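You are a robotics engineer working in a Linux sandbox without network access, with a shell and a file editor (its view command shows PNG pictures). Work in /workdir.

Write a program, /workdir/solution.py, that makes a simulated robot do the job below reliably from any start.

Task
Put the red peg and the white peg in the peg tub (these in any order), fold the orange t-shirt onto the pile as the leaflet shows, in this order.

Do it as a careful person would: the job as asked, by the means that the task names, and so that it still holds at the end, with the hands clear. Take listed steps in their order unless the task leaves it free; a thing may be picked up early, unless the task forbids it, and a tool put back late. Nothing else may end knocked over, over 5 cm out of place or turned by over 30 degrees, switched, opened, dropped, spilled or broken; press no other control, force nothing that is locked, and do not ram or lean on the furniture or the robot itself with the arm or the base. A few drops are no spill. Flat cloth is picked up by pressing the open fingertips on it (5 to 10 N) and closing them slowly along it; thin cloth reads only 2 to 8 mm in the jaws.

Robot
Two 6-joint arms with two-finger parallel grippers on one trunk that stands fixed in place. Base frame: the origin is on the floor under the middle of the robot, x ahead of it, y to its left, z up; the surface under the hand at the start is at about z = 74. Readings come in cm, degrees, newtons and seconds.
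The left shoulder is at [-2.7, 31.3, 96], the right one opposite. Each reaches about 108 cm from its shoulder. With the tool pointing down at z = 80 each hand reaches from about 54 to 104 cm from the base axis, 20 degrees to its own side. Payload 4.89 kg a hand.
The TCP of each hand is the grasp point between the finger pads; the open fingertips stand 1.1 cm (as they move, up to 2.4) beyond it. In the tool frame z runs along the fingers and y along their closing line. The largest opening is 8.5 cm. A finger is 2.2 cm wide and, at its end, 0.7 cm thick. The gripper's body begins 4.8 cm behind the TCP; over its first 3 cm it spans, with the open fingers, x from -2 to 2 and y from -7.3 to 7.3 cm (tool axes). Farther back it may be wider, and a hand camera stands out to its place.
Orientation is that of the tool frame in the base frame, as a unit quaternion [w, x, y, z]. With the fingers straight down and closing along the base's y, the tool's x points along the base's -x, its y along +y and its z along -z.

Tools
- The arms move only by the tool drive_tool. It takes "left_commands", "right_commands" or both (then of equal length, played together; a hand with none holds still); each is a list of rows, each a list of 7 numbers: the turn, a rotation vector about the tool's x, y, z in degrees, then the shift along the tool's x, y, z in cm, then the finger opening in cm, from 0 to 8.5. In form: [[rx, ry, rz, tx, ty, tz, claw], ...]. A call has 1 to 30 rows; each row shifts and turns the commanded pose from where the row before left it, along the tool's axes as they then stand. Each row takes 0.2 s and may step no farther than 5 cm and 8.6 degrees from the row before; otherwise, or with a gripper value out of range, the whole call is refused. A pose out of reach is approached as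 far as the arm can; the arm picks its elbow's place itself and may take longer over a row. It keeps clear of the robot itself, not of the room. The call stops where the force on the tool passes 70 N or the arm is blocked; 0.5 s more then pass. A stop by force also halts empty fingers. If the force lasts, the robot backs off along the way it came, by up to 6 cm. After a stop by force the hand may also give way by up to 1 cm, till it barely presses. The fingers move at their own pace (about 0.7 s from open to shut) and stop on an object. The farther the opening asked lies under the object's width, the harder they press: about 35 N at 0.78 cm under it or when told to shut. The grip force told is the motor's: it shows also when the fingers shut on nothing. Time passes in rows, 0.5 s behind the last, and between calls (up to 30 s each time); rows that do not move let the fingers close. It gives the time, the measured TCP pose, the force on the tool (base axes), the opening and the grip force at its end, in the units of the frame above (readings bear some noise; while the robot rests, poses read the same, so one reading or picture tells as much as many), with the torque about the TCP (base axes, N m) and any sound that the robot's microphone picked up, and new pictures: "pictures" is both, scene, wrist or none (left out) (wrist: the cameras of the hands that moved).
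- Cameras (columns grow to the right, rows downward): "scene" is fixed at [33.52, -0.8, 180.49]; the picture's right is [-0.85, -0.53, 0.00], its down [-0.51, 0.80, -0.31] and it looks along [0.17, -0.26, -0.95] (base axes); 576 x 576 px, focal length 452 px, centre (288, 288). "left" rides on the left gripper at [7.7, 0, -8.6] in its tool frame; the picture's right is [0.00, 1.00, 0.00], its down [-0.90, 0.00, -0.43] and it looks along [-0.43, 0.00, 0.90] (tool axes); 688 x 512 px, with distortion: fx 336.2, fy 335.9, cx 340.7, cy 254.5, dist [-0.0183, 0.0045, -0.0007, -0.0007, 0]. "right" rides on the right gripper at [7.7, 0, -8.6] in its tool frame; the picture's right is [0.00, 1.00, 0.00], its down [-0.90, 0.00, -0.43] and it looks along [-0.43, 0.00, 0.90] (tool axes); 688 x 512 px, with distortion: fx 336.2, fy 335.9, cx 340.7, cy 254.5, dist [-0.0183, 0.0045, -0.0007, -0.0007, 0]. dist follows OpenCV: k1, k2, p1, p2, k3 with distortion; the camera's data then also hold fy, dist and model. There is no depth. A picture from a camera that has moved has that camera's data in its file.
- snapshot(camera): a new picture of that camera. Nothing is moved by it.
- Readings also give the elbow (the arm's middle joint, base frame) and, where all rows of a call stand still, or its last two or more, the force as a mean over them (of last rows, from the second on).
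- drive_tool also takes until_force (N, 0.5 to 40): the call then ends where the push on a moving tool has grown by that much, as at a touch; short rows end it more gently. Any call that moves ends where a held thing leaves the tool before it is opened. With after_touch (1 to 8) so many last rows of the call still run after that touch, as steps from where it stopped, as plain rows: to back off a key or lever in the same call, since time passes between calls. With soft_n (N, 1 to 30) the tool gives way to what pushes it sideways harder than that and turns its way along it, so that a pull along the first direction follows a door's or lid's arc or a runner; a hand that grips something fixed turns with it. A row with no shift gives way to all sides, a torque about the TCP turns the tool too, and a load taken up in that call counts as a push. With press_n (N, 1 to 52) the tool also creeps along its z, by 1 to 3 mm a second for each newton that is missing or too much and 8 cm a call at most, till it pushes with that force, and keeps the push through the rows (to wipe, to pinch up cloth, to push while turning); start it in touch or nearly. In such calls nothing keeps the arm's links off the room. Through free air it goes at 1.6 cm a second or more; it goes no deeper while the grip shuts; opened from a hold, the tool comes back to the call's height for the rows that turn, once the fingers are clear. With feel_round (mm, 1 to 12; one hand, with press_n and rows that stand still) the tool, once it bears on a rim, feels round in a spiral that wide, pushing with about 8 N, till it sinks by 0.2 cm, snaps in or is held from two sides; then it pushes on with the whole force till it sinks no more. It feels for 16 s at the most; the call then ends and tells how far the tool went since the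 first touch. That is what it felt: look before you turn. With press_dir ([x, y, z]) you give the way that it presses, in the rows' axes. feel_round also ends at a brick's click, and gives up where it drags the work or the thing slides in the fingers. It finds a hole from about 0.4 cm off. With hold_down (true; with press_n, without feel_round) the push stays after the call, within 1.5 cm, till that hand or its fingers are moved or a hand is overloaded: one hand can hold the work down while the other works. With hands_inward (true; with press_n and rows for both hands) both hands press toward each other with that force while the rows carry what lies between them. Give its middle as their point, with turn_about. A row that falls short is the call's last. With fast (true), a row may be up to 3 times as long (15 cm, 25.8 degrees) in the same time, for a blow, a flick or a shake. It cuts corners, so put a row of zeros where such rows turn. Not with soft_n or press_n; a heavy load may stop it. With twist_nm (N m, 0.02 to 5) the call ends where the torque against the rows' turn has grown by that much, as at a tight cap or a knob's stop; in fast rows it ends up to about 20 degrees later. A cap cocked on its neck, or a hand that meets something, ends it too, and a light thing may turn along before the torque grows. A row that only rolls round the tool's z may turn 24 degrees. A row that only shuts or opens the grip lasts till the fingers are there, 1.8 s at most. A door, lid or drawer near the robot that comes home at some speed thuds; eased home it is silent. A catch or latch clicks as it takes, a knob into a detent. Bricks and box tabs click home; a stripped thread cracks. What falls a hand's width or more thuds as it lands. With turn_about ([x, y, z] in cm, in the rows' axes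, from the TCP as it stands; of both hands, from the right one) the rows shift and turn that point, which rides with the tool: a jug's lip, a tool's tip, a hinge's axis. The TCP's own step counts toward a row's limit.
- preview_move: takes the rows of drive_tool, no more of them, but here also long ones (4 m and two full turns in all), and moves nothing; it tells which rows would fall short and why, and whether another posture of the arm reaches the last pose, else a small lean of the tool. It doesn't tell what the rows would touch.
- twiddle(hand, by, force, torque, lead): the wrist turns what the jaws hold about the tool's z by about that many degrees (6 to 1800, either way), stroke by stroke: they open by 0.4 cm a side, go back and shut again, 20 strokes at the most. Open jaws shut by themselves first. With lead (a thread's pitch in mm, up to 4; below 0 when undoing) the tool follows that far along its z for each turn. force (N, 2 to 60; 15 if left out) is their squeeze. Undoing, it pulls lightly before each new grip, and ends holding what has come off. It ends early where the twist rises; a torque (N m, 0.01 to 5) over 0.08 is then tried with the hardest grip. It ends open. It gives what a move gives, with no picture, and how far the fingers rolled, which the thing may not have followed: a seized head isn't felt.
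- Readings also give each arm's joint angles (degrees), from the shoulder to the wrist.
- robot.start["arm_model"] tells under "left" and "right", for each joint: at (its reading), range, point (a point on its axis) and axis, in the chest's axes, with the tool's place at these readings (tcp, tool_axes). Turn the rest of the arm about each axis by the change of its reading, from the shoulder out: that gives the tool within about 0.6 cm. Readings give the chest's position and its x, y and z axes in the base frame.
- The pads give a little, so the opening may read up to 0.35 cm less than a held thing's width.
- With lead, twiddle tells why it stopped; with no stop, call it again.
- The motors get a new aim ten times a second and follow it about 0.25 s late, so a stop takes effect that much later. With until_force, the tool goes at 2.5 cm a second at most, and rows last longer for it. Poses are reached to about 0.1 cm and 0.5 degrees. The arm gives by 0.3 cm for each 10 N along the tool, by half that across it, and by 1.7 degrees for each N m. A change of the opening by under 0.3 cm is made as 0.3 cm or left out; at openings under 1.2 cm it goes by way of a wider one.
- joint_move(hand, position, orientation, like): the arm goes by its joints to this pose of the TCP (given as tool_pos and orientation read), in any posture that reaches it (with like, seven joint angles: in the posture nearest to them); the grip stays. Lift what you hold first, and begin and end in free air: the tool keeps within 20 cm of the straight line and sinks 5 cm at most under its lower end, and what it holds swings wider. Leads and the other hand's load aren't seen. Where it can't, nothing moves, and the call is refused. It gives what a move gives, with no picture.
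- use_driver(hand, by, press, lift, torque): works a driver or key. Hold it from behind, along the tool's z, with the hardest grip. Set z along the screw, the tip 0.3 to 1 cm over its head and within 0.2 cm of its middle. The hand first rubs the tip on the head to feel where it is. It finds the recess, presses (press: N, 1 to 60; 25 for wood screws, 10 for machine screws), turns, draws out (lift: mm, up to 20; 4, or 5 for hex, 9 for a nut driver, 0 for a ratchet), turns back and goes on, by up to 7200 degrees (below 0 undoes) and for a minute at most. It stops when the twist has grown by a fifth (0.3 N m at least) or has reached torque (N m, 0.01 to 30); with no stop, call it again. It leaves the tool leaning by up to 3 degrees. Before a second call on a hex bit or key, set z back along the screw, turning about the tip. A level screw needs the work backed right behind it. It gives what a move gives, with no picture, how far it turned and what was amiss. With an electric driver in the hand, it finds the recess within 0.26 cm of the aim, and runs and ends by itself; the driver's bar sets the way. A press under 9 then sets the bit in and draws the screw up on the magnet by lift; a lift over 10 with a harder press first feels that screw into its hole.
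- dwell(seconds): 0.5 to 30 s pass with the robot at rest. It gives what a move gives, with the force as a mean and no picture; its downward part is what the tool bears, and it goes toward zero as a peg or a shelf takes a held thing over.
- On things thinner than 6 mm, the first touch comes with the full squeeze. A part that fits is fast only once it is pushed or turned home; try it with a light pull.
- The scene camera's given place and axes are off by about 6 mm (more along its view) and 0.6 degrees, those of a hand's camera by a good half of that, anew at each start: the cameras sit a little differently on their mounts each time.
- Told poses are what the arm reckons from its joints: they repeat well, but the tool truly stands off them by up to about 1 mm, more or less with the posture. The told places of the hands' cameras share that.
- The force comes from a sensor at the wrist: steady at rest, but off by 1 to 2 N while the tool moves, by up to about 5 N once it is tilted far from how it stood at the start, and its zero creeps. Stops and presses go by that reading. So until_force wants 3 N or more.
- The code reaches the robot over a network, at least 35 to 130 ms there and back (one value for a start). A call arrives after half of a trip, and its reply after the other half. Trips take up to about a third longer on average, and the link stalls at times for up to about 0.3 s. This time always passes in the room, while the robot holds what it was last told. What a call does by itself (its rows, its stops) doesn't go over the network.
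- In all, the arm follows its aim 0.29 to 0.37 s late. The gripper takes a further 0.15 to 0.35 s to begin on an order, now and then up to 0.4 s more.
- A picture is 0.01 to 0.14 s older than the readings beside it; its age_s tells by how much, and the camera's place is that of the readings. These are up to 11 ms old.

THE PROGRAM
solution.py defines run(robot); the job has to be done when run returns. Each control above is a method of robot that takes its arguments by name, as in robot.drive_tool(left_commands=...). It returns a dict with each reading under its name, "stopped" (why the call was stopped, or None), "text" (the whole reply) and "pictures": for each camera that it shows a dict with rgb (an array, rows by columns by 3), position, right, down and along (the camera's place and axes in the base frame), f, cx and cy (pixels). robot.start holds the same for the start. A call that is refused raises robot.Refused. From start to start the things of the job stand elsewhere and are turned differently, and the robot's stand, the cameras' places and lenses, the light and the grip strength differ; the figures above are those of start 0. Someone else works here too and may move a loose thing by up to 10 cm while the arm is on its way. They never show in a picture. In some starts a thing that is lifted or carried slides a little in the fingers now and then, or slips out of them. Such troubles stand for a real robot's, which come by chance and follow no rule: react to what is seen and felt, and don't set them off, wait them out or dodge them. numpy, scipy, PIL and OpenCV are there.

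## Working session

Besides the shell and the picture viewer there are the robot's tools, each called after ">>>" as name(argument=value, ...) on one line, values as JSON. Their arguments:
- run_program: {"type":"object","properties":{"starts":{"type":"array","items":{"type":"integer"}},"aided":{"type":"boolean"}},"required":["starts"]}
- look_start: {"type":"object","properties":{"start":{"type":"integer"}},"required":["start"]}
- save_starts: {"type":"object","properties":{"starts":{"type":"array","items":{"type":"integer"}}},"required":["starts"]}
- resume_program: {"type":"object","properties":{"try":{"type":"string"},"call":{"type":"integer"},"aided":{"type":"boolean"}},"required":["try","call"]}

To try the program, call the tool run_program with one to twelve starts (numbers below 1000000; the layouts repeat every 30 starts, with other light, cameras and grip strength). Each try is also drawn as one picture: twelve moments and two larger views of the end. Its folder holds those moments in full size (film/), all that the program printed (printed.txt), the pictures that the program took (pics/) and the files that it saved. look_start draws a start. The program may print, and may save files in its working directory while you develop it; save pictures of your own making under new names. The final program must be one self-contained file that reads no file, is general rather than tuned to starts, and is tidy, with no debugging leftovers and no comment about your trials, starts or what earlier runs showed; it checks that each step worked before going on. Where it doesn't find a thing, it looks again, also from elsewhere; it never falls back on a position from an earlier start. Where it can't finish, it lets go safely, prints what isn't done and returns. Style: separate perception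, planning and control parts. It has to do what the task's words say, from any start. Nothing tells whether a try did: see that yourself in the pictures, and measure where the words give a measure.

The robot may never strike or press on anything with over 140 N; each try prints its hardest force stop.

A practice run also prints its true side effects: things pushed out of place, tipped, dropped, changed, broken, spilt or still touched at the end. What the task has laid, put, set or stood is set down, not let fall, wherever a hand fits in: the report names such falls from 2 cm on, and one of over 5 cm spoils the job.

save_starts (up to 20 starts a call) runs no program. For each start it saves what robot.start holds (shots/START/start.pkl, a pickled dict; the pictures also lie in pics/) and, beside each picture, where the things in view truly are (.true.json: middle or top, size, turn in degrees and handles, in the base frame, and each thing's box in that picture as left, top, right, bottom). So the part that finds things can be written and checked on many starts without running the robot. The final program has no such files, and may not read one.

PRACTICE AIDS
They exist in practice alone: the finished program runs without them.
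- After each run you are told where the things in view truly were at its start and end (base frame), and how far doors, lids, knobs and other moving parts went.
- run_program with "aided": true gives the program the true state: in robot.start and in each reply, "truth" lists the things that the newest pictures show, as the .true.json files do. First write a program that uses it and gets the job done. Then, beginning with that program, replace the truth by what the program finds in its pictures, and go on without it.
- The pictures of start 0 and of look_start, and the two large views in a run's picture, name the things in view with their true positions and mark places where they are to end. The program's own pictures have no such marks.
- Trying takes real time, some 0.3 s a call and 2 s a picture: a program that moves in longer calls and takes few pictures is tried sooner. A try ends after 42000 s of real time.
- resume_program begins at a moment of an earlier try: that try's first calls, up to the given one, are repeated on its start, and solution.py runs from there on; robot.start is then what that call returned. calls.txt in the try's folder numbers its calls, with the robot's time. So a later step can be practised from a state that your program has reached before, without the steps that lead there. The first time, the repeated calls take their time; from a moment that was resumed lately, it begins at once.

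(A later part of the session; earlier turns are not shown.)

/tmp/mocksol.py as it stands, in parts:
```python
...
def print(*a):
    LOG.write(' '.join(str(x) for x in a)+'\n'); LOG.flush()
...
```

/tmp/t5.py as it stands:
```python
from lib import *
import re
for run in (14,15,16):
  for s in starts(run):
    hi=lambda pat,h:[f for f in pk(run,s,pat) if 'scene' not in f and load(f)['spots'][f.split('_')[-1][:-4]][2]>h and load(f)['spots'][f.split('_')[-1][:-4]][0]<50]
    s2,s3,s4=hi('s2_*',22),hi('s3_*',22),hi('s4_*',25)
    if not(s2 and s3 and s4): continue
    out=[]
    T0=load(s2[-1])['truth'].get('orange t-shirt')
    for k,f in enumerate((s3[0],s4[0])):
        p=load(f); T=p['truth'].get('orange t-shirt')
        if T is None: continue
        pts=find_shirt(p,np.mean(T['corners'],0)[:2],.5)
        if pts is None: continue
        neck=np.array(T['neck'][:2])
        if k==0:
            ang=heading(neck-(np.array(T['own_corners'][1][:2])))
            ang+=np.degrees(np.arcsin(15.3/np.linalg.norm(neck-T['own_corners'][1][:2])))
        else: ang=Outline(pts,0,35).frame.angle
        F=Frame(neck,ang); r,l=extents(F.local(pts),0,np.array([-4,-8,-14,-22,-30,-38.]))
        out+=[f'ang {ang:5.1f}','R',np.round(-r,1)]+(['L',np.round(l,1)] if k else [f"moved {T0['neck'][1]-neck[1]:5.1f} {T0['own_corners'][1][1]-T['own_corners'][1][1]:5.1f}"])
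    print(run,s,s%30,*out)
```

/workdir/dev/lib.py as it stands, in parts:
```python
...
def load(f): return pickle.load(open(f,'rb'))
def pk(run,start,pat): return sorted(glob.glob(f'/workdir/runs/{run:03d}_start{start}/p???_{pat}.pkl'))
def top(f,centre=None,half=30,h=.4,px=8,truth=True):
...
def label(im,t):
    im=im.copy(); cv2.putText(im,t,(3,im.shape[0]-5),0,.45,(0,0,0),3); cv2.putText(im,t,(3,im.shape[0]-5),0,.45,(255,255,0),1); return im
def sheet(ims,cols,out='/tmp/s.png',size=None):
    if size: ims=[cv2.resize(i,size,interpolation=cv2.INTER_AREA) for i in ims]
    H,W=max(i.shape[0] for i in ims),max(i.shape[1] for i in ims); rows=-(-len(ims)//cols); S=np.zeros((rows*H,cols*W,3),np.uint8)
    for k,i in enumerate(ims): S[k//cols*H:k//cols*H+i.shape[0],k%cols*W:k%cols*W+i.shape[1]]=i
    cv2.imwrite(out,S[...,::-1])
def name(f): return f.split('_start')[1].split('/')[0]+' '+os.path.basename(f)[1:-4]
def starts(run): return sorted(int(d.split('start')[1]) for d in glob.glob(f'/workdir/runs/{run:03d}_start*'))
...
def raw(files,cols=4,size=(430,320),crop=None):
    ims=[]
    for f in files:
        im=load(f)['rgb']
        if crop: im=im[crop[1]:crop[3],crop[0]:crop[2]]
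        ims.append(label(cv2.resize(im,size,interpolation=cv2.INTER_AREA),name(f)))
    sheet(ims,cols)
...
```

View /tmp/s.png

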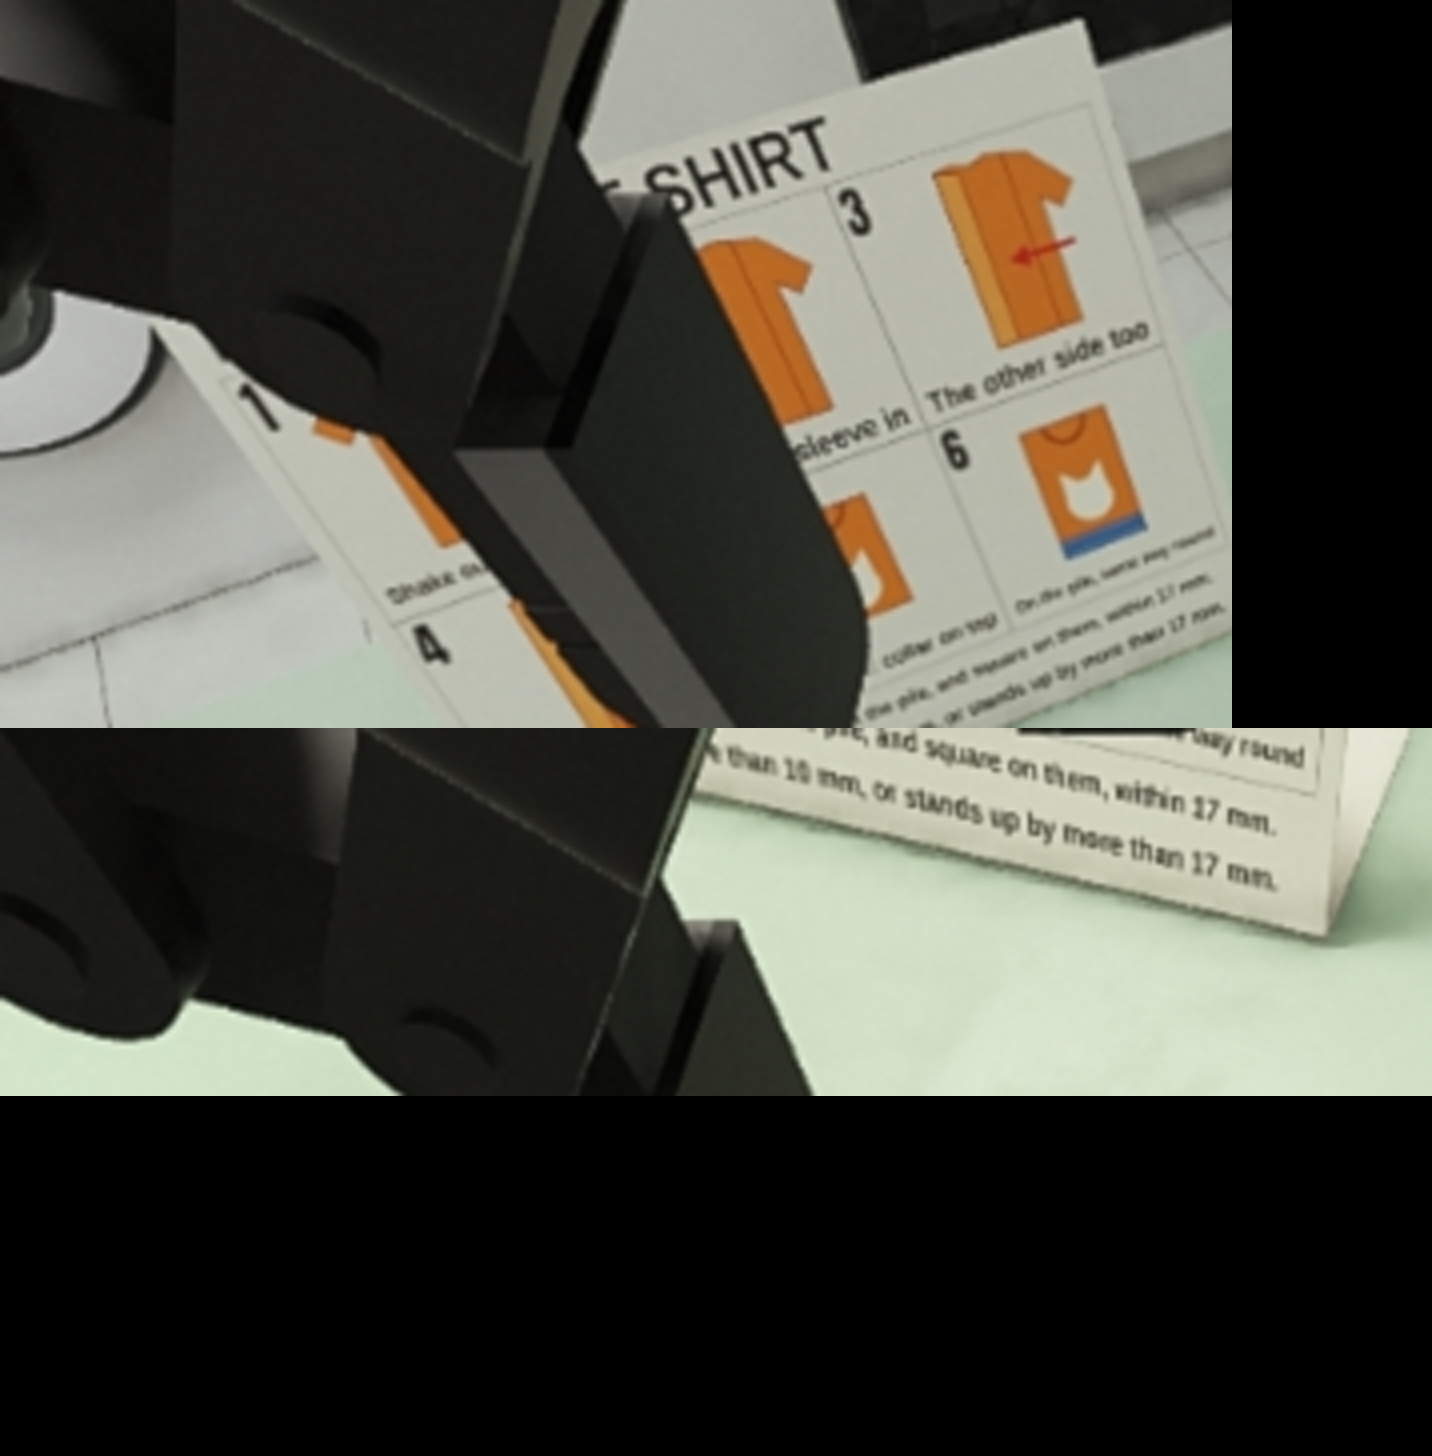

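```bash
cd /workdir; cat /tmp/t5.py | sed -i 's/x/x/' /tmp/t5.py; sed -i 's/for run in (14,15,16)/for run in (16,17)/' /tmp/t5.py; dev/py /tmp/t5.py
```

```text
16 243 3 ang   7.8 R [13.5 12.9 11.9 11.2 10.9 10.4] moved   9.5  14.8 ang  -1.9 R [15.1 15.5 14.9 15.3 15.4 15.4] L [4.9 4.4 3.8 3.3 4.4 5.4]
16 245 5 ang   2.7 R [10.4 10.4  9.9  9.9 10.   9.8] moved  -0.2   0.6 ang   0.6 R [10.6 10.7 10.4 10.4 10.5 10.4] L [7.8 7.9 8.4 8.4 8.3 7.8]
16 246 6 ang   1.2 R [8.3 8.6 8.7 8.9 9.5 9.7] moved   0.2   0.7 ang   1.6 R [8.2 8.5 8.6 8.6 8.7 8.9] L [8.6 8.7 8.6 8.9 9.1 8.7]
16 248 8 ang  -1.8 R [8.3 8.4 8.2 8.8 9.3 9.3] moved   0.7   0.7 ang  -1.3 R [8.2 8.3 8.  8.2 8.4 8.4] L [8.6 8.7 9.  9.2 9.2 9.2]
16 249 9 ang   2.8 R [10.2 10.2  9.6  9.6  9.4  9.4] moved  12.1  12.9 ang  -3.2 R [12.2 12.7 12.  12.4 12.5 13.1] L [6.6 6.4 6.3 6.  6.6 7.5]
16 254 14 ang   5.8 R [8.8 8.8 8.6 8.4 8.8 8.6] moved   0.3   1.0 ang   8.0 R [8.8 8.8 8.6 8.5 8.8 8.8] L [9.2 9.4 9.4 9.5 9.6 9.6]
16 256 16 ang  -2.0 R [8.3 8.5 8.3 8.4 8.5 8.6] moved   0.6   1.5 ang  -1.7 R [8.3 8.7 8.4 8.7 8.9 8.9] L [8.5 8.8 8.8 8.9 9.1 8.7]
16 258 18 ang   4.6 R [9.3 9.4 9.1 9.  9.6 9.5] moved  12.0  14.8 ang   0.2 R [ 9.6 10.  10.  10.2 11.1 11.3] L [6.4 6.8 7.  7.4 7.9 8.5]
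16 260 20 ang  -2.2 R [ 9.   8.7  8.6  9.1  9.6 10.1] moved   0.7   0.9 ang  -0.6 R [9.2 8.8 8.5 8.3 8.6 8.7] L [8.8 9.  9.3 9.7 9.4 9.1]
16 262 22 ang   2.0 R [8.3 8.1 7.7 7.6 8.  8.3] moved   0.7   1.3 ang   2.2 R [8.4 8.5 8.  8.1 8.4 8.3] L [9.4 9.8 9.6 9.7 9.8 9.7]
16 263 23 ang   7.5 R [10.5 10.   8.8  8.3  8.3  7.6] moved  11.9  15.2 ang  16.0 R [10.8 10.4  9.3  9.1  9.1  9.1] L [9.4 9.5 9.6 9.7 9.5 9.1]
16 267 27 ang  -0.1 R [9.5 9.3 9.  9.  9.2 9.2] moved   0.3   0.7 ang   0.2 R [9.6 9.6 9.  9.2 9.3 9.5] L [8.8 9.  9.  9.2 9.3 9.3]
17 270 0 ang   2.2 R [8.2 8.1 7.8 7.7 7.6 7.3] moved   0.6   1.2 ang   1.2 R [8.2 8.4 8.2 8.5 8.7 8.7] L [8.  8.3 8.6 8.7 8.9 8.9]
17 272 2 ang   3.0 R [7.9 7.5 6.4 6.8 7.4 7.8] moved  12.3  15.1 ang   5.1 R [8.  7.8 6.9 6.8 6.9 7.1] L [10.5 10.5 10.6 10.7 11.  10. ]
17 273 3 ang  -0.1 R [7.1 7.7 7.4 7.8 8.4 8.8] moved  13.8  14.1 ang   2.6 R [7.4 8.1 7.6 7.6 7.9 8.1] L [9.  9.  8.6 9.  9.2 8.9]
17 274 4 ang   1.2 R [9.6 9.6 9.2 9.5 9.3 9.1] moved   0.3   0.7 ang   0.0 R [9.7 9.7 9.5 9.7 9.9 9.6] L [7.7 7.9 7.9 8.1 8.1 7.8]
17 275 5 ang   1.8 R [9.6 9.6 9.2 9.4 9.5 9.5] moved   0.0   1.2 ang   5.3 R [9.7 9.7 9.4 9.2 9.3 9.5] L [9.  9.2 9.4 9.5 9.6 9.3]
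17 276 6 ang   0.3 R [9.1 9.1 8.7 8.6 8.8 9.3] moved   0.4   0.9 ang  -0.1 R [9.3 9.3 9.2 9.4 9.4 9.8] L [8.9 8.9 9.  9.2 9.2 9.2]
17 277 7 ang   0.4 R [6.2 6.1 6.1 6.2 6.6 7.1] moved  14.0  14.3 ang  -1.3 R [6.6 6.2 5.8 5.5 5.5 5.5] L [11.5 11.6 11.4 10.3 10.3 10.7]
17 278 8 ang   2.3 R [10.5  9.8  8.9  8.4  8.3  8.4] moved   0.4   1.2 ang  -2.9 R [12.3 12.1 11.2 10.6 10.8 11. ] L [6.7 6.9 7.  7.2 6.8 6.4]
17 279 9 ang   1.7 R [8.9 8.8 8.4 8.2 8.2 7.9] moved  13.6  14.2 ang  -0.3 R [9.1 9.1 8.8 8.6 8.6 8.7] L [8.7 8.9 8.4 8.2 8.4 8.5]
17 280 10 ang   2.3 R [8.4 8.1 8.4 9.1 9.  9.5] moved  -0.2   1.8 ang   4.9 R [8.7 9.  8.7 8.8 8.7 8.5] L [10.2 10.3 10.4 10.7 10.2 10. ]
17 281 11 ang   0.9 R [7.5 7.6 6.7 7.4 7.7 5.3] moved  13.9  14.3 ang   1.5 R [7.5 7.6 6.2 6.6 6.8 4.8] L [10.7 10.8 11.  11.  11.2 10.2]
```

```bash
cd /workdir; cat > /tmp/a7.py <<'E'
from lib import *
ims=[]
for s in (272,277,281,273,279):
    hi=lambda pat:[f for f in pk(17,s,pat) if 'scene' not in f and load(f)['spots'][f.split('_')[-1][:-4]][2]>27 and load(f)['spots'][f.split('_')[-1][:-4]][0]<50]
    s2=hi('s2_*')[-1]; s3=hi('s3_*')[0]; s4=hi('s4_*')[0]; s5=hi('s5_*')
    for f,c,h in ((s2,(23,24),.4),(s3,(23,16),.5),(s4,(23,12),.5),(s5[0],(12,10),1),(s5[-1],(14,-10),5.5)):
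        ims.append(label(top(f,centre=c,half=25 if h<1 else 16.6,h=h,px=7.6 if h<1 else 11.4),name(f)))
sheet(ims,5)
E
dev/py /tmp/a7.py
```

```text
(no output)
```

View /tmp/s.png

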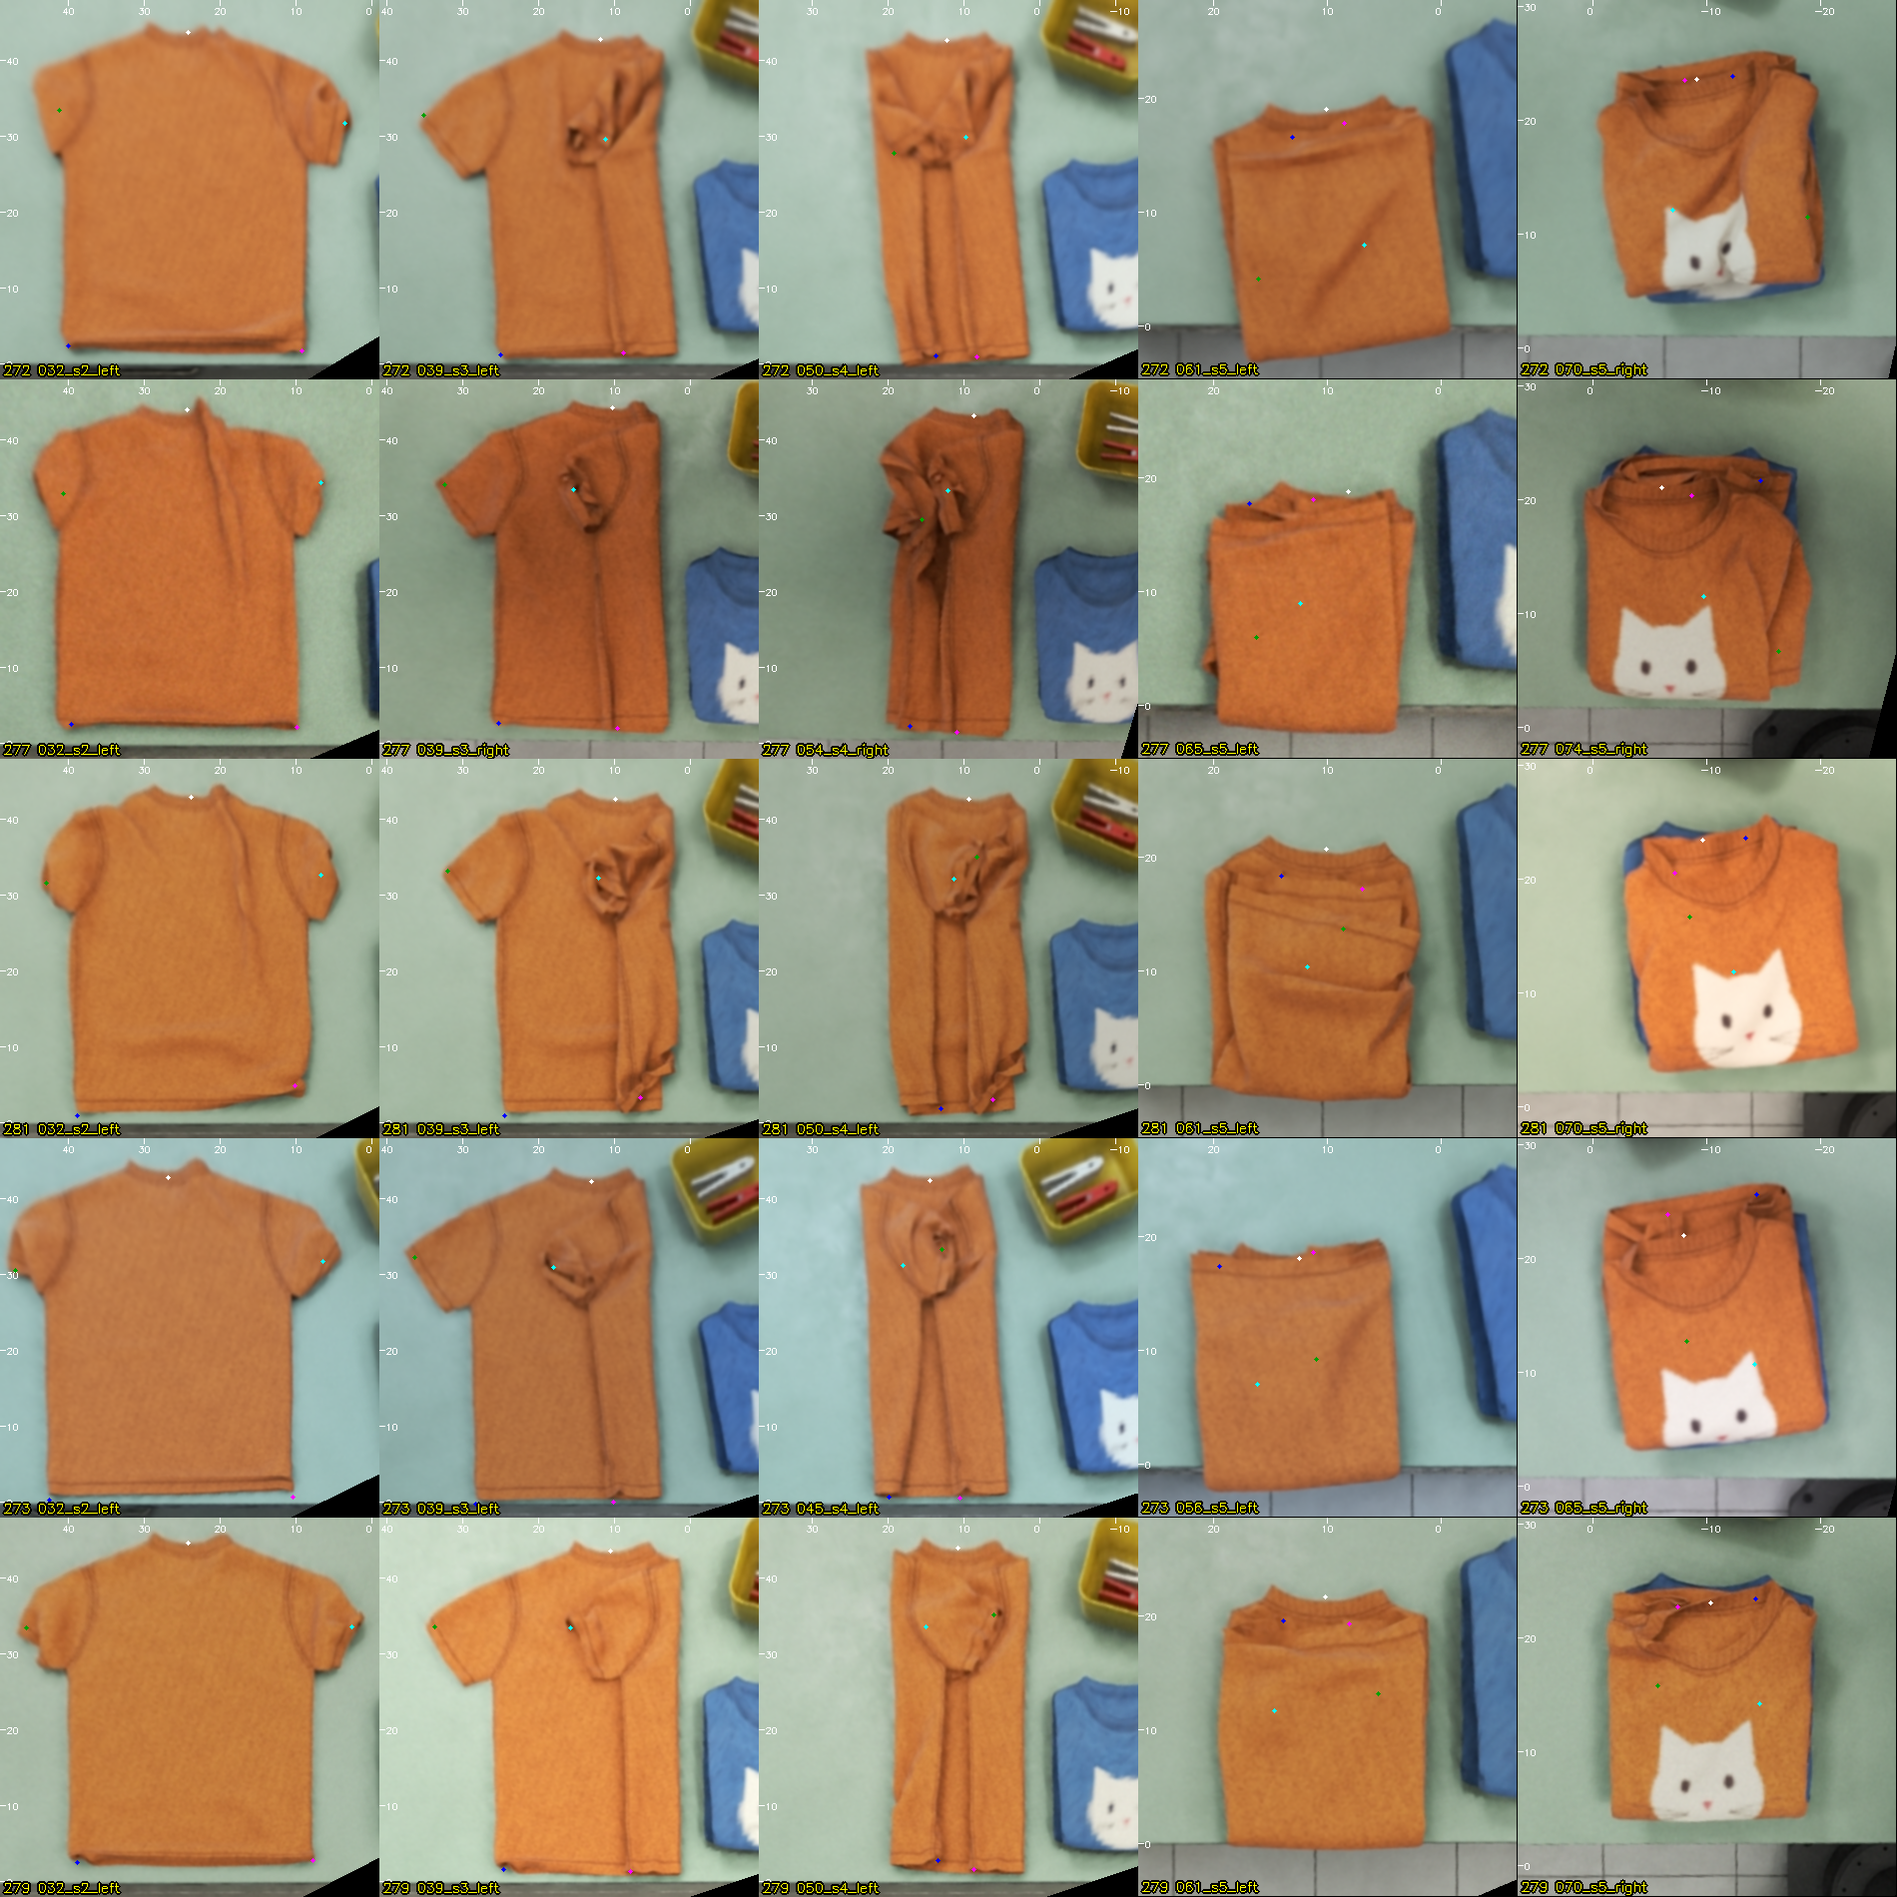

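```bash
cd /workdir; ls runs/017_start272 runs/017_start272/film | grep -v pkl | head -40; cat > /tmp/a8.py <<'E'
from lib import *
fs=[]
for s in (272,277,281,279,280,273):
    fs+=pk(17,s,'s5x2_*')[-2:]+pk(17,s,'s5_*')[-1:]
raw(fs,6,(330,246))
E
dev/py /tmp/a8.py
```

```text
runs/017_start272:
calls.txt
film
film.png
log.txt
pics
printed.txt
solution.py

runs/017_start272/film:
00_0s.png
01_20s.png
02_45s.png
03_65s.png
04_84s.png
05_106s.png
06_138s.png
07_160s.png
08_197s.png
09_238s.png
10_325s.png
11_370s.png
```

View /tmp/s.png

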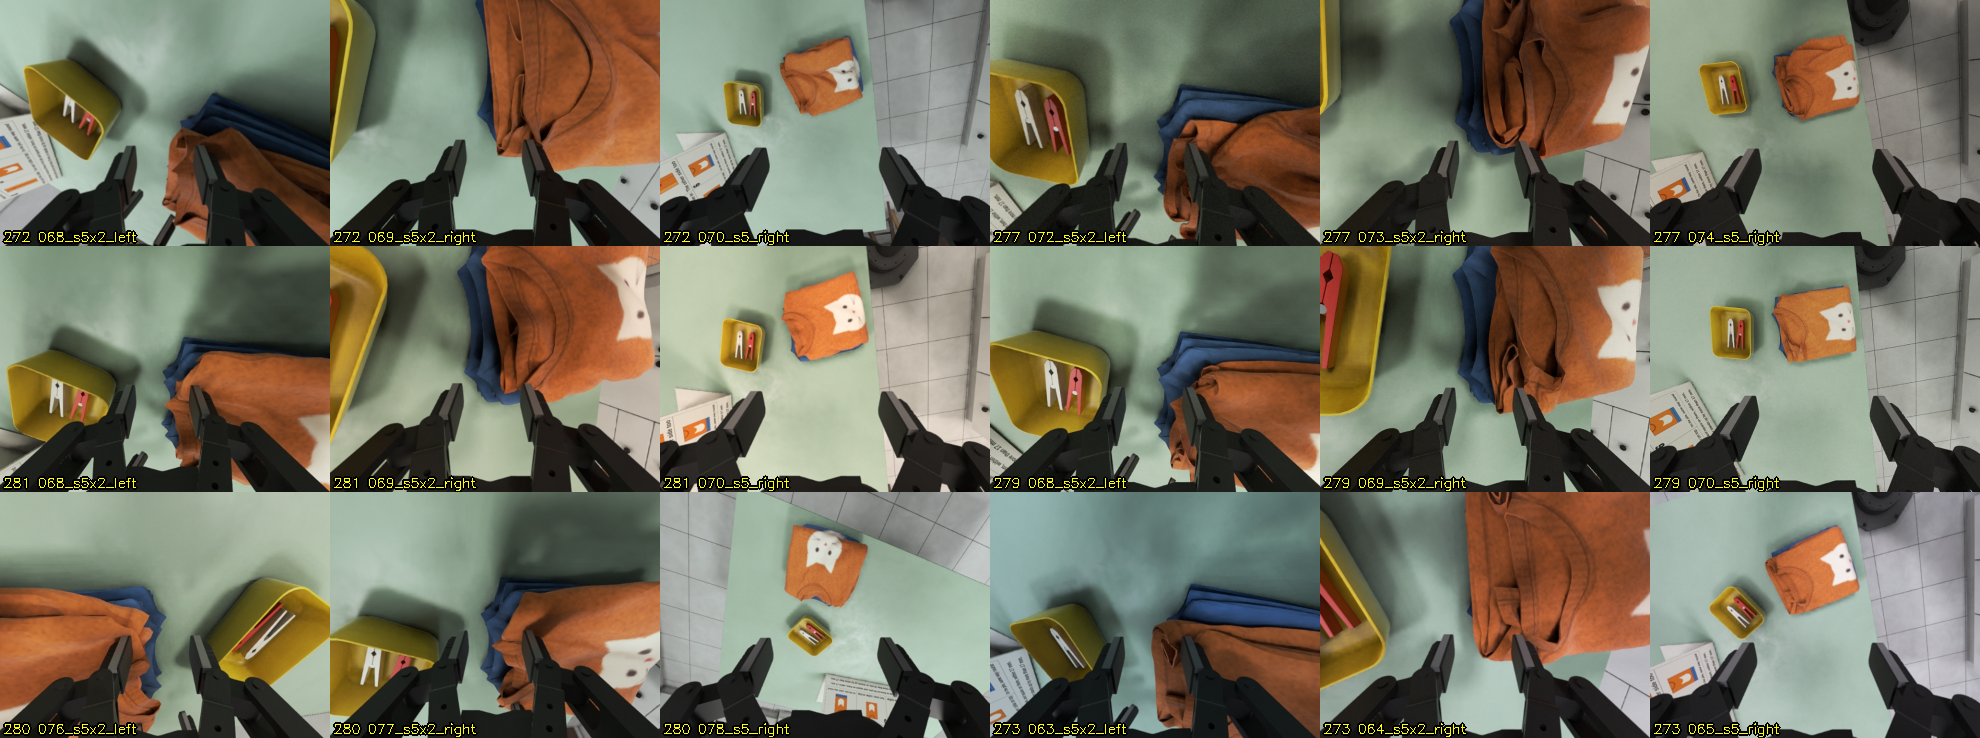

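```bash
cd /workdir; cat > /tmp/a9.py <<'E'
from lib import *
im=cv2.imread('/workdir/runs/017_start272/film.png'); print(im.shape)
ims=[]
for s in (272,277,281,280,279,276):
    im=cv2.imread(f'/workdir/runs/017_start{s}/film.png')[...,::-1]
    ims.append(label(np.ascontiguousarray(im[-im.shape[1]*3//8:]),str(s)))
sheet(ims,2,size=(960,360))
E
dev/py /tmp/a9.py
```

```text
(1000, 1280, 3)
```

View /tmp/s.png

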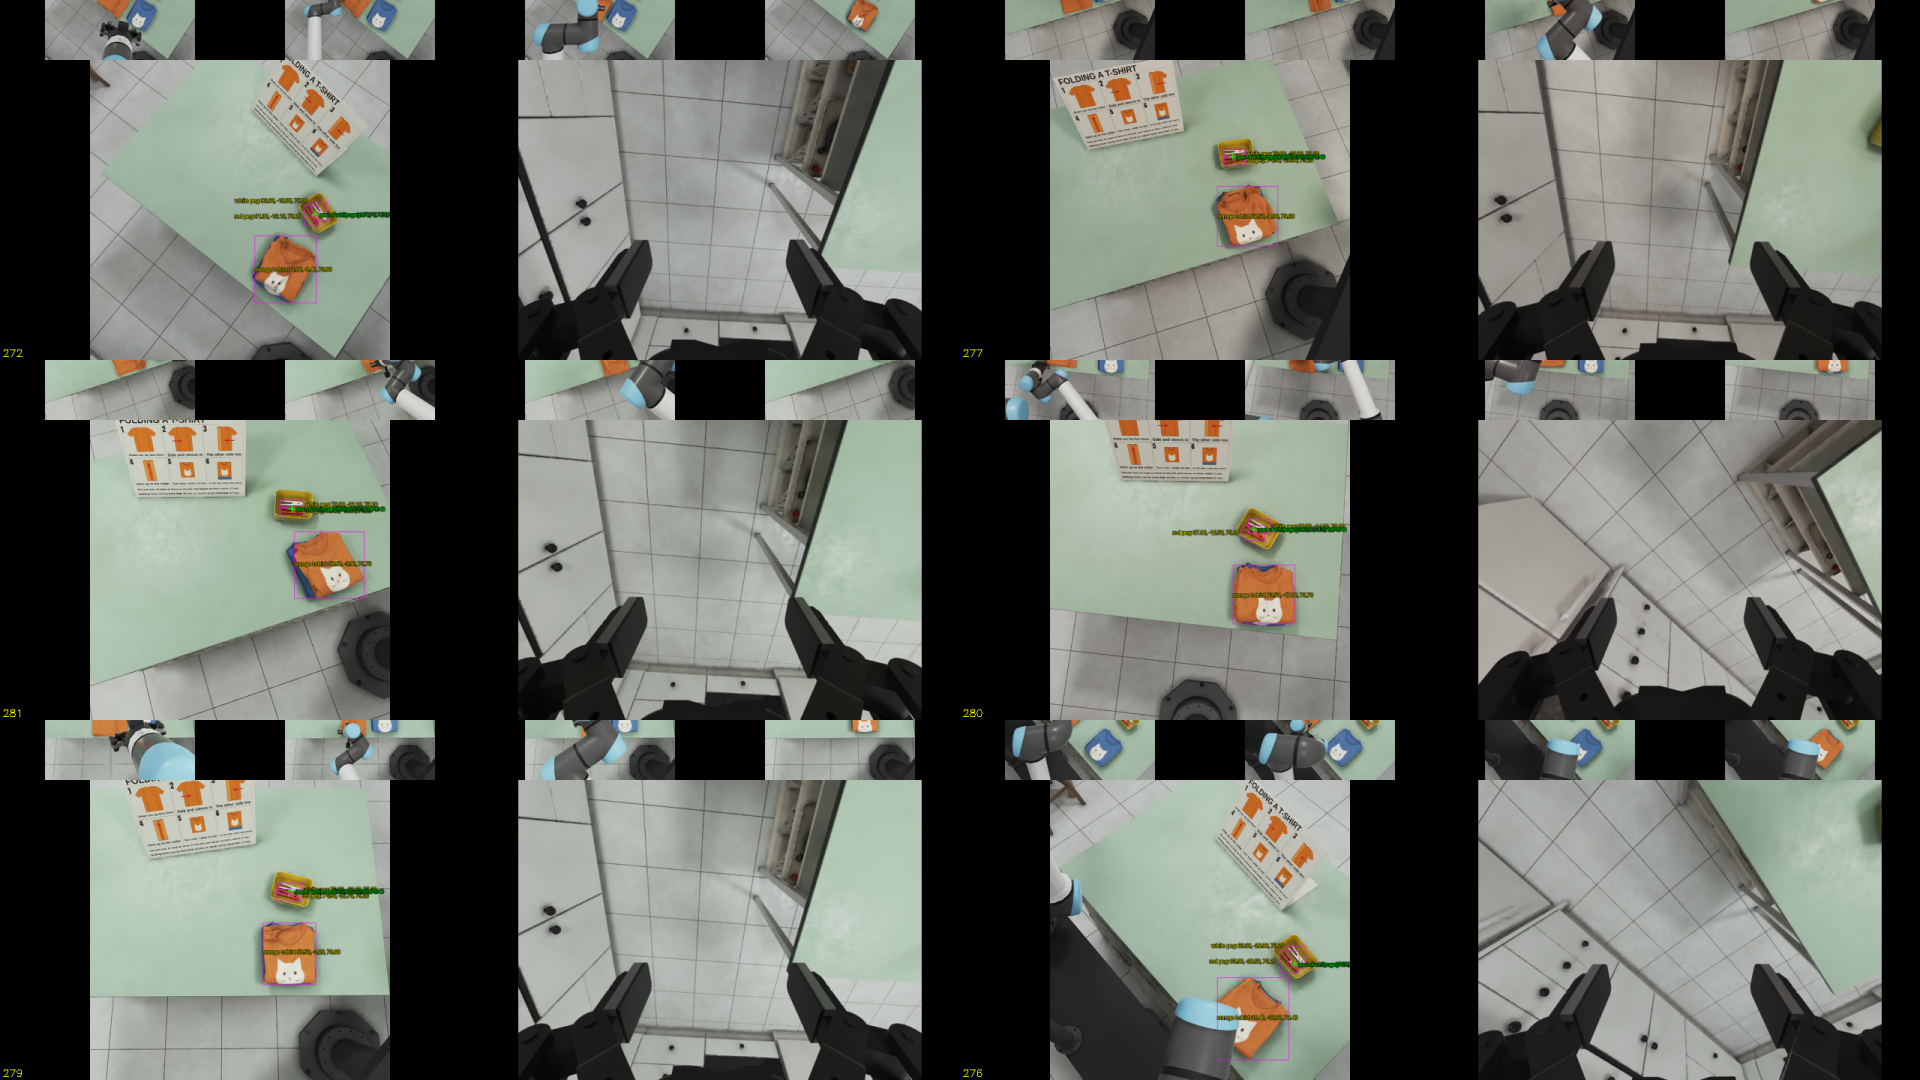

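```bash
cd /workdir; cat > /tmp/a10.py <<'E'
from lib import *
import re
for run in (15,16,17):
  for s in starts(run):
    log=open(f'/workdir/runs/{run:03d}_start{s}/log.txt').read()
    seq=[]
    last=None
    for m in re.finditer(r"truth (\w+) (\{.*\})|^(MEAS s\d|NECK)",log,re.M):
        if m[1]: last=eval(m[2])
        elif last:
            base=78.2 if last['centre'][2]>4 else 74
            t=(m[3][-2:], round(last['top_z']-base,1), round(last['centre'][2]+74-base,1))
            if not seq or seq[-1][1:]!=t[1:]: seq.append(t)
    print(run,s,s%30,' '.join(f'{a}:{b}/{c}' for a,b,c in seq))
E
dev/py /tmp/a10.py
```

```text
15 210 0 s3:3.8/0.6 s3:3.9/0.7 s3:3.8/0.8 s3:4.0/1.0 s4:5.1/1.4 s5:4.7/1.8 s5:4.3/1.2 s5:4.9/1.8 s5:6.4/1.8 s5:5.3/1.9
15 211 1 s3:2.5/0.5 s3:3.7/0.6 s3:3.6/0.6 s3:4.0/0.8 s4:4.6/1.4 s5:4.3/1.5 s6:4.0/1.5
15 212 2 s3:4.3/0.5 s3:3.4/0.6 s3:4.3/0.9 s3:4.4/0.9 s4:5.8/1.5 s5:3.3/1.2 s6:4.6/1.3
15 214 4 s3:2.7/0.5 s3:3.1/0.7 s3:3.9/0.7 s3:3.8/0.7 s3:3.8/0.8 s4:3.9/1.2 s5:3.9/1.3
15 217 7 s3:3.0/0.6 s3:3.4/0.7 s3:3.1/0.8 s3:4.4/0.9 s3:4.2/0.8 s4:4.3/1.3 s5:3.9/1.3
15 220 10 s3:3.0/0.6 s3:3.5/0.7 s3:3.5/0.8 s4:4.2/1.2 s5:5.7/1.7 s5:4.5/1.2 s5:6.3/1.7 s5:4.3/0.5
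15 222 12 s3:3.3/0.5 s3:3.4/0.7 s3:4.1/0.9 s4:5.7/1.4 s5:4.6/1.7 s5:4.0/1.4
15 227 17 s3:2.6/0.4 s3:3.3/0.6 s3:3.2/0.6 s3:3.4/0.7 s4:4.9/1.3 s5:3.7/1.2 s5:5.0/1.4
15 230 20 s3:2.3/0.5 s3:3.1/0.6 s3:3.3/0.8 s4:4.6/1.3 s5:4.7/1.3
15 235 25 
15 236 26 s3:3.3/0.6 s3:3.8/0.8 s3:3.6/0.8 s4:4.0/1.3 s5:3.9/1.3 s5:4.7/1.8
15 239 29 s3:3.3/0.6 s3:3.4/0.7 s3:4.2/0.9 s3:4.1/0.9 s3:4.1/0.8 s4:4.2/0.8 s4:4.9/1.3 s5:4.9/1.7 s6:3.8/0.8
16 243 3 CK:3.6/0.5 s3:2.4/0.5 s3:3.2/0.7 s4:3.7/0.8 s5:3.3/0.4
16 245 5 CK:3.8/0.6 s3:3.6/0.7 s3:4.3/0.8 s4:4.6/1.3 s5:4.3/1.4
16 246 6 CK:3.4/0.5 s3:4.1/0.7 s3:4.7/0.9 s4:4.9/1.4
16 248 8 CK:3.3/0.5 s3:3.2/0.6 s3:5.3/0.8 s4:4.1/1.3 s5:3.5/1.2
16 249 9 CK:2.7/0.5 s3:2.9/0.6 s3:3.7/0.8 s4:3.5/1.2 s5:4.4/1.2
16 254 14 CK:3.1/0.4 s3:3.0/0.6 s3:3.7/0.8 s4:4.3/1.2 s5:4.1/1.3
16 256 16 CK:3.7/0.4 s3:3.7/0.6 s3:3.8/0.9 s4:4.1/1.4
16 258 18 CK:3.7/0.6 s3:3.4/0.6 s3:3.9/0.9 s4:4.0/1.1 s5:4.9/1.6
16 260 20 CK:3.0/0.5 s3:3.6/0.7 s3:3.7/0.8 s4:4.4/1.3 s5:3.6/1.4
16 262 22 CK:2.7/0.4 s3:2.5/0.6 s3:4.4/0.7 s4:3.7/1.2 s5:3.9/1.3
16 263 23 CK:3.1/0.5 s3:2.7/0.6 s3:3.3/0.7 s4:4.4/1.2
16 267 27 CK:3.0/0.4 s3:2.7/0.6 s3:3.6/0.7 s4:3.5/1.2 s5:3.9/1.3
17 270 0 CK:2.4/0.3 s3:3.5/0.6 s3:4.1/0.8 s4:4.2/1.3 s5:4.9/1.8 s5:5.5/0.8
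17 271 1 
17 272 2 CK:2.9/0.5 s3:3.6/0.6 s3:4.0/0.9 s3:3.7/0.8 s4:3.9/1.3 s5:4.9/1.6
17 273 3 CK:2.8/0.4 s3:3.1/0.6 s3:3.3/0.8 s4:4.0/1.3 s5:3.8/1.3
17 274 4 CK:3.8/0.6 s3:3.6/0.7 s3:4.3/0.8 s4:4.4/1.3 s5:3.5/1.3 s5:3.4/1.3
17 275 5 CK:3.3/0.5 s3:4.1/0.7 s3:4.2/0.8 s4:5.7/1.4
17 276 6 CK:3.4/0.4 s3:2.6/0.6 s3:4.2/0.7 s4:4.1/1.2 s5:3.5/1.3 s5:3.2/1.2
17 277 7 CK:3.3/0.6 s3:3.5/0.7 s3:3.6/0.9 s3:3.9/0.9 s4:4.4/1.4 s5:4.8/1.4
17 278 8 CK:3.1/0.5 s3:3.7/0.7 s3:3.9/0.9 s4:4.8/1.3 s5:4.1/1.7 s5:4.0/1.4
17 279 9 CK:2.7/0.4 s3:2.8/0.5 s3:3.0/0.8 s3:2.9/0.8 s4:3.8/1.2 s5:4.3/1.4
17 280 10 CK:3.3/0.6 s3:4.1/0.8 s3:3.9/0.8 s4:4.1/1.3 s5:5.2/1.6 s5:4.4/1.5
17 281 11 CK:3.4/0.6 s3:4.1/0.8 s3:3.6/1.0 s3:3.6/0.9 s4:5.7/1.5 s5:5.0/1.5
```

```bash
cd /workdir; ls old; grep -n "CARRY_INSET =\|CARRY_INSET\b.*=" runs/01[0-7]_start*/solution.py | awk -F: '{print substr($1,6,3), $3}' | sort -u; grep -n -i "inset" runs/01[0234]_start*/solution.py | awk -F: '{print substr($1,6,3), $3, $4}' | sort -u | cut -c1-200; sed -i 's/for run in (15,16,17)/for run in (12,13,14)/' /tmp/a3.py; dev/py /tmp/a3.py | head -40
```

```text
solution_009.py
src_009
src_010
src_011
src_012
src_013
src_014
src_015
src_016
src_017
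014 CARRY_SIDE, CARRY_INSET = 6.7, 4.0
015 CARRY_SIDE, CARRY_INSET = 6.1, 5.5
016 CARRY_SIDE, CARRY_INSET = 6.1, 5.6
017 CARRY_SIDE, CARRY_INSET = 6.1, 5.6
010                     Key(packet.frame.outer([inset + 7, -out]), hanging + 7, mirror / 2, 0.5)] 
010                 (-4, 10), (inset - packet.length / 2, pile.height + 2.2)] 
010             rise = [Key(packet.frame.outer([inset + 2, -out]), 10, mirror / 4, 0.25), 
010             rise = [Key(packet.frame.outer([inset + 2, out]), 10), Key(packet.frame.outer([inset + 7, out]), hanging + 5)] 
010         path = [(14, hanging + 4.3), (12.5, hanging - 1.7), (4, hanging - 7), (-4, 6), (inset - packet.length / 2, 2.2)] 
010     hanging = packet.length - inset 
010     inset, closing = {'d'  ((0.45 * opening - 0.2,) * 2, 180 - 45 * side), 'a'
010     inset, span = start[ , 0].mean(), start[0, 1] - start[1, 1]
010     inset, span = start[ , 0].mean(), start[1, 1] - start[0, 1]
010     return Hold(shirt.frame.outer(shirt.corner(side) + np.multiply(inset, [1, -side])), height, 
010     top = packet.frame.outer([inset + 7, 0]) 
012             grip = left_edge - inset 
012      10 dict(inset=4.2,open=5.6,deep=3.0),
012     inset, closing = {'d'  ((0.45 * opening - 0.2,) * 2, 180 - 45 * side), 'a'
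012     inset, tilt, apex, opening = V.get('inset', 3.2), V.get('tilt', 14), V.get('apex', 15), V.get('open', 4.6) 
012     return Hold(shirt.frame.outer(shirt.corner(side) + np.multiply(inset, [1, -side])), height, 
013     inner = frame.outer([edge - V.get('inset', 3.2), station]) 
014     flip, hang = packet.face_up != goal.face_up, min(packet.ends) - V.get('inset', 3.2 if V.get('byfold') else CARRY_INSET) 
014 CARRY_SIDE, CARRY_INSET = 6.7, 4.0 
12 124 62 dn hem L,R [[-9.6, -9.9], [-2.6, -11.4]] w [0.49, 0.72] next [0.43, 0.67]
12 132 65 dn hem L,R [[-8.5, -9.8], [-1.7, -10.3]] w [0.71, 0.61] next [0.44, 0.48]
12 134 62 dn hem L,R [[-8.5, -10.1], [-3.0, -12.2]] w [0.48, 0.8] next [0.76, 0.44]
13 151 65 dn hem L,R [[-14.2, -6.8], [-6.6, -7.3]] w [0.6, 0.6] next [0.56, 0.48]
13 152 73 dn hem L,R [[-8.4, 9.7], [-14.0, 9.6]] w [0.63, 0.84] next [0.49, 0.66]
13 163 64 dn hem L,R [[-13.6, -9.9], [-5.2, -10.0]] w [0.32, 0.48] next [0.32, 0.37]
13 164 76 dn hem L,R [[-5.1, -6.6], [-16.9, -9.9]] w [0.61, 0.53] next [0.53, 0.53]
13 168 83 dn hem L,R [[-12.0, 9.4], [-4.5, 8.8]] w [0.84, 0.81] next [0.81, 0.69]
13 170 71 dn hem L,R [[-7.4, -8.5], [-15.3, -9.2]] w [0.72, 0.48] next [0.64, 0.32]
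13 175 73 dn hem L,R [[-10.4, 6.0], [-23.4, -0.1]] w [2.6, 0.31] next [2.6, 0.28]
13 175 78 dn hem L,R [[-9.9, 5.6], [-23.3, -0.8]] w [0.0, 0.31] next [0.0, 0.31]
13 175 85 dn hem L,R [[-10.0, 6.0], [-23.3, -0.9]] w [0.0, 0.56] next [0.0, 0.53]
13 179 79 dn hem L,R [[-14.4, -9.3], [-7.5, -10.2]] w [0.53, 0.44] next [0.4, 0.4]
14 180 66 dn hem L,R [[2.6, 3.6], [3.5, -2.4]] w [0.69, 0.36] next [0.63, 0.33]
14 180 77 dn hem L,R [[3.2, 1.6], [3.9, -5.4]] w [0.63, 0.59] next [0.49, 0.49]
14 181 70 dn hem L,R [[2.4, 4.7], [3.9, -4.2]] w [0.44, 0.32] next [0.36, 0.29]
14 182 68 dn hem L,R [[-19.5, 2.4], [-17.1, -2.6]] w [0.81, 0.84] next [0.71, 0.78]
14 184 63 dn hem L,R [[-17.1, 4.2], [-16.7, -2.8]] w [0.68, 0.77] next [0.53, 0.71]
14 186 82 dn hem L,R [[-15.4, 5.9], [-19.2, -5.0]] w [0.85, 0.85] next [0.68, 0.68]
14 186 93 up hem L,R [[-15.4, 6.5], [-13.7, -6.8]] w [0.75, 0.75] next [0.68, 0.68]
14 187 70 dn hem L,R [[-12.1, 10.0], [-7.2, -5.9]] w [0.12, 0.32] next [0.0, 0.2]
14 187 82 dn hem L,R [[-5.3, 12.0], [-10.8, 1.9]] w [0.48, 0.65] next [0.43, 0.36]
14 190 63 dn hem L,R [[0.8, 1.8], [0.9, -3.7]] w [0.68, 0.76] next [0.59, 0.43]
14 190 74 dn hem L,R [[-0.9, 2.7], [1.9, -3.5]] w [0.76, 0.49] next [0.49, 0.36]
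14 190 108 up hem L,R [[7.9, -4.4], [1.2, -8.0]] w [0.52, 0.36] next [0.49, 0.36]
14 193 70 dn hem L,R [[2.9, 2.0], [2.5, -3.1]] w [0.72, 0.75] next [0.64, 0.64]
14 193 81 up hem L,R [[3.2, 2.8], [3.5, -2.2]] w [0.68, 0.64] next [0.6, 0.52]
14 194 63 dn hem L,R [[1.1, 4.6], [0.6, -4.4]] w [0.39, 0.44] next [0.39, 0.39]
14 197 63 dn hem L,R [[0.3, 3.3], [-0.5, -2.7]] w [0.47, 0.71] next [0.47, 0.43]
14 197 74 dn hem L,R [[1.0, 3.9], [0.8, -1.9]] w [0.78, 0.78] next [0.65, 0.65]
14 205 68 dn hem L,R [[4.9, 4.3], [3.6, -5.1]] w [0.67, 0.48] next [0.48, 0.43]
14 209 78 dn hem L,R [[-16.2, 3.8], [-15.8, -6.1]] w [0.76, 0.68] next [0.68, 0.65]
```

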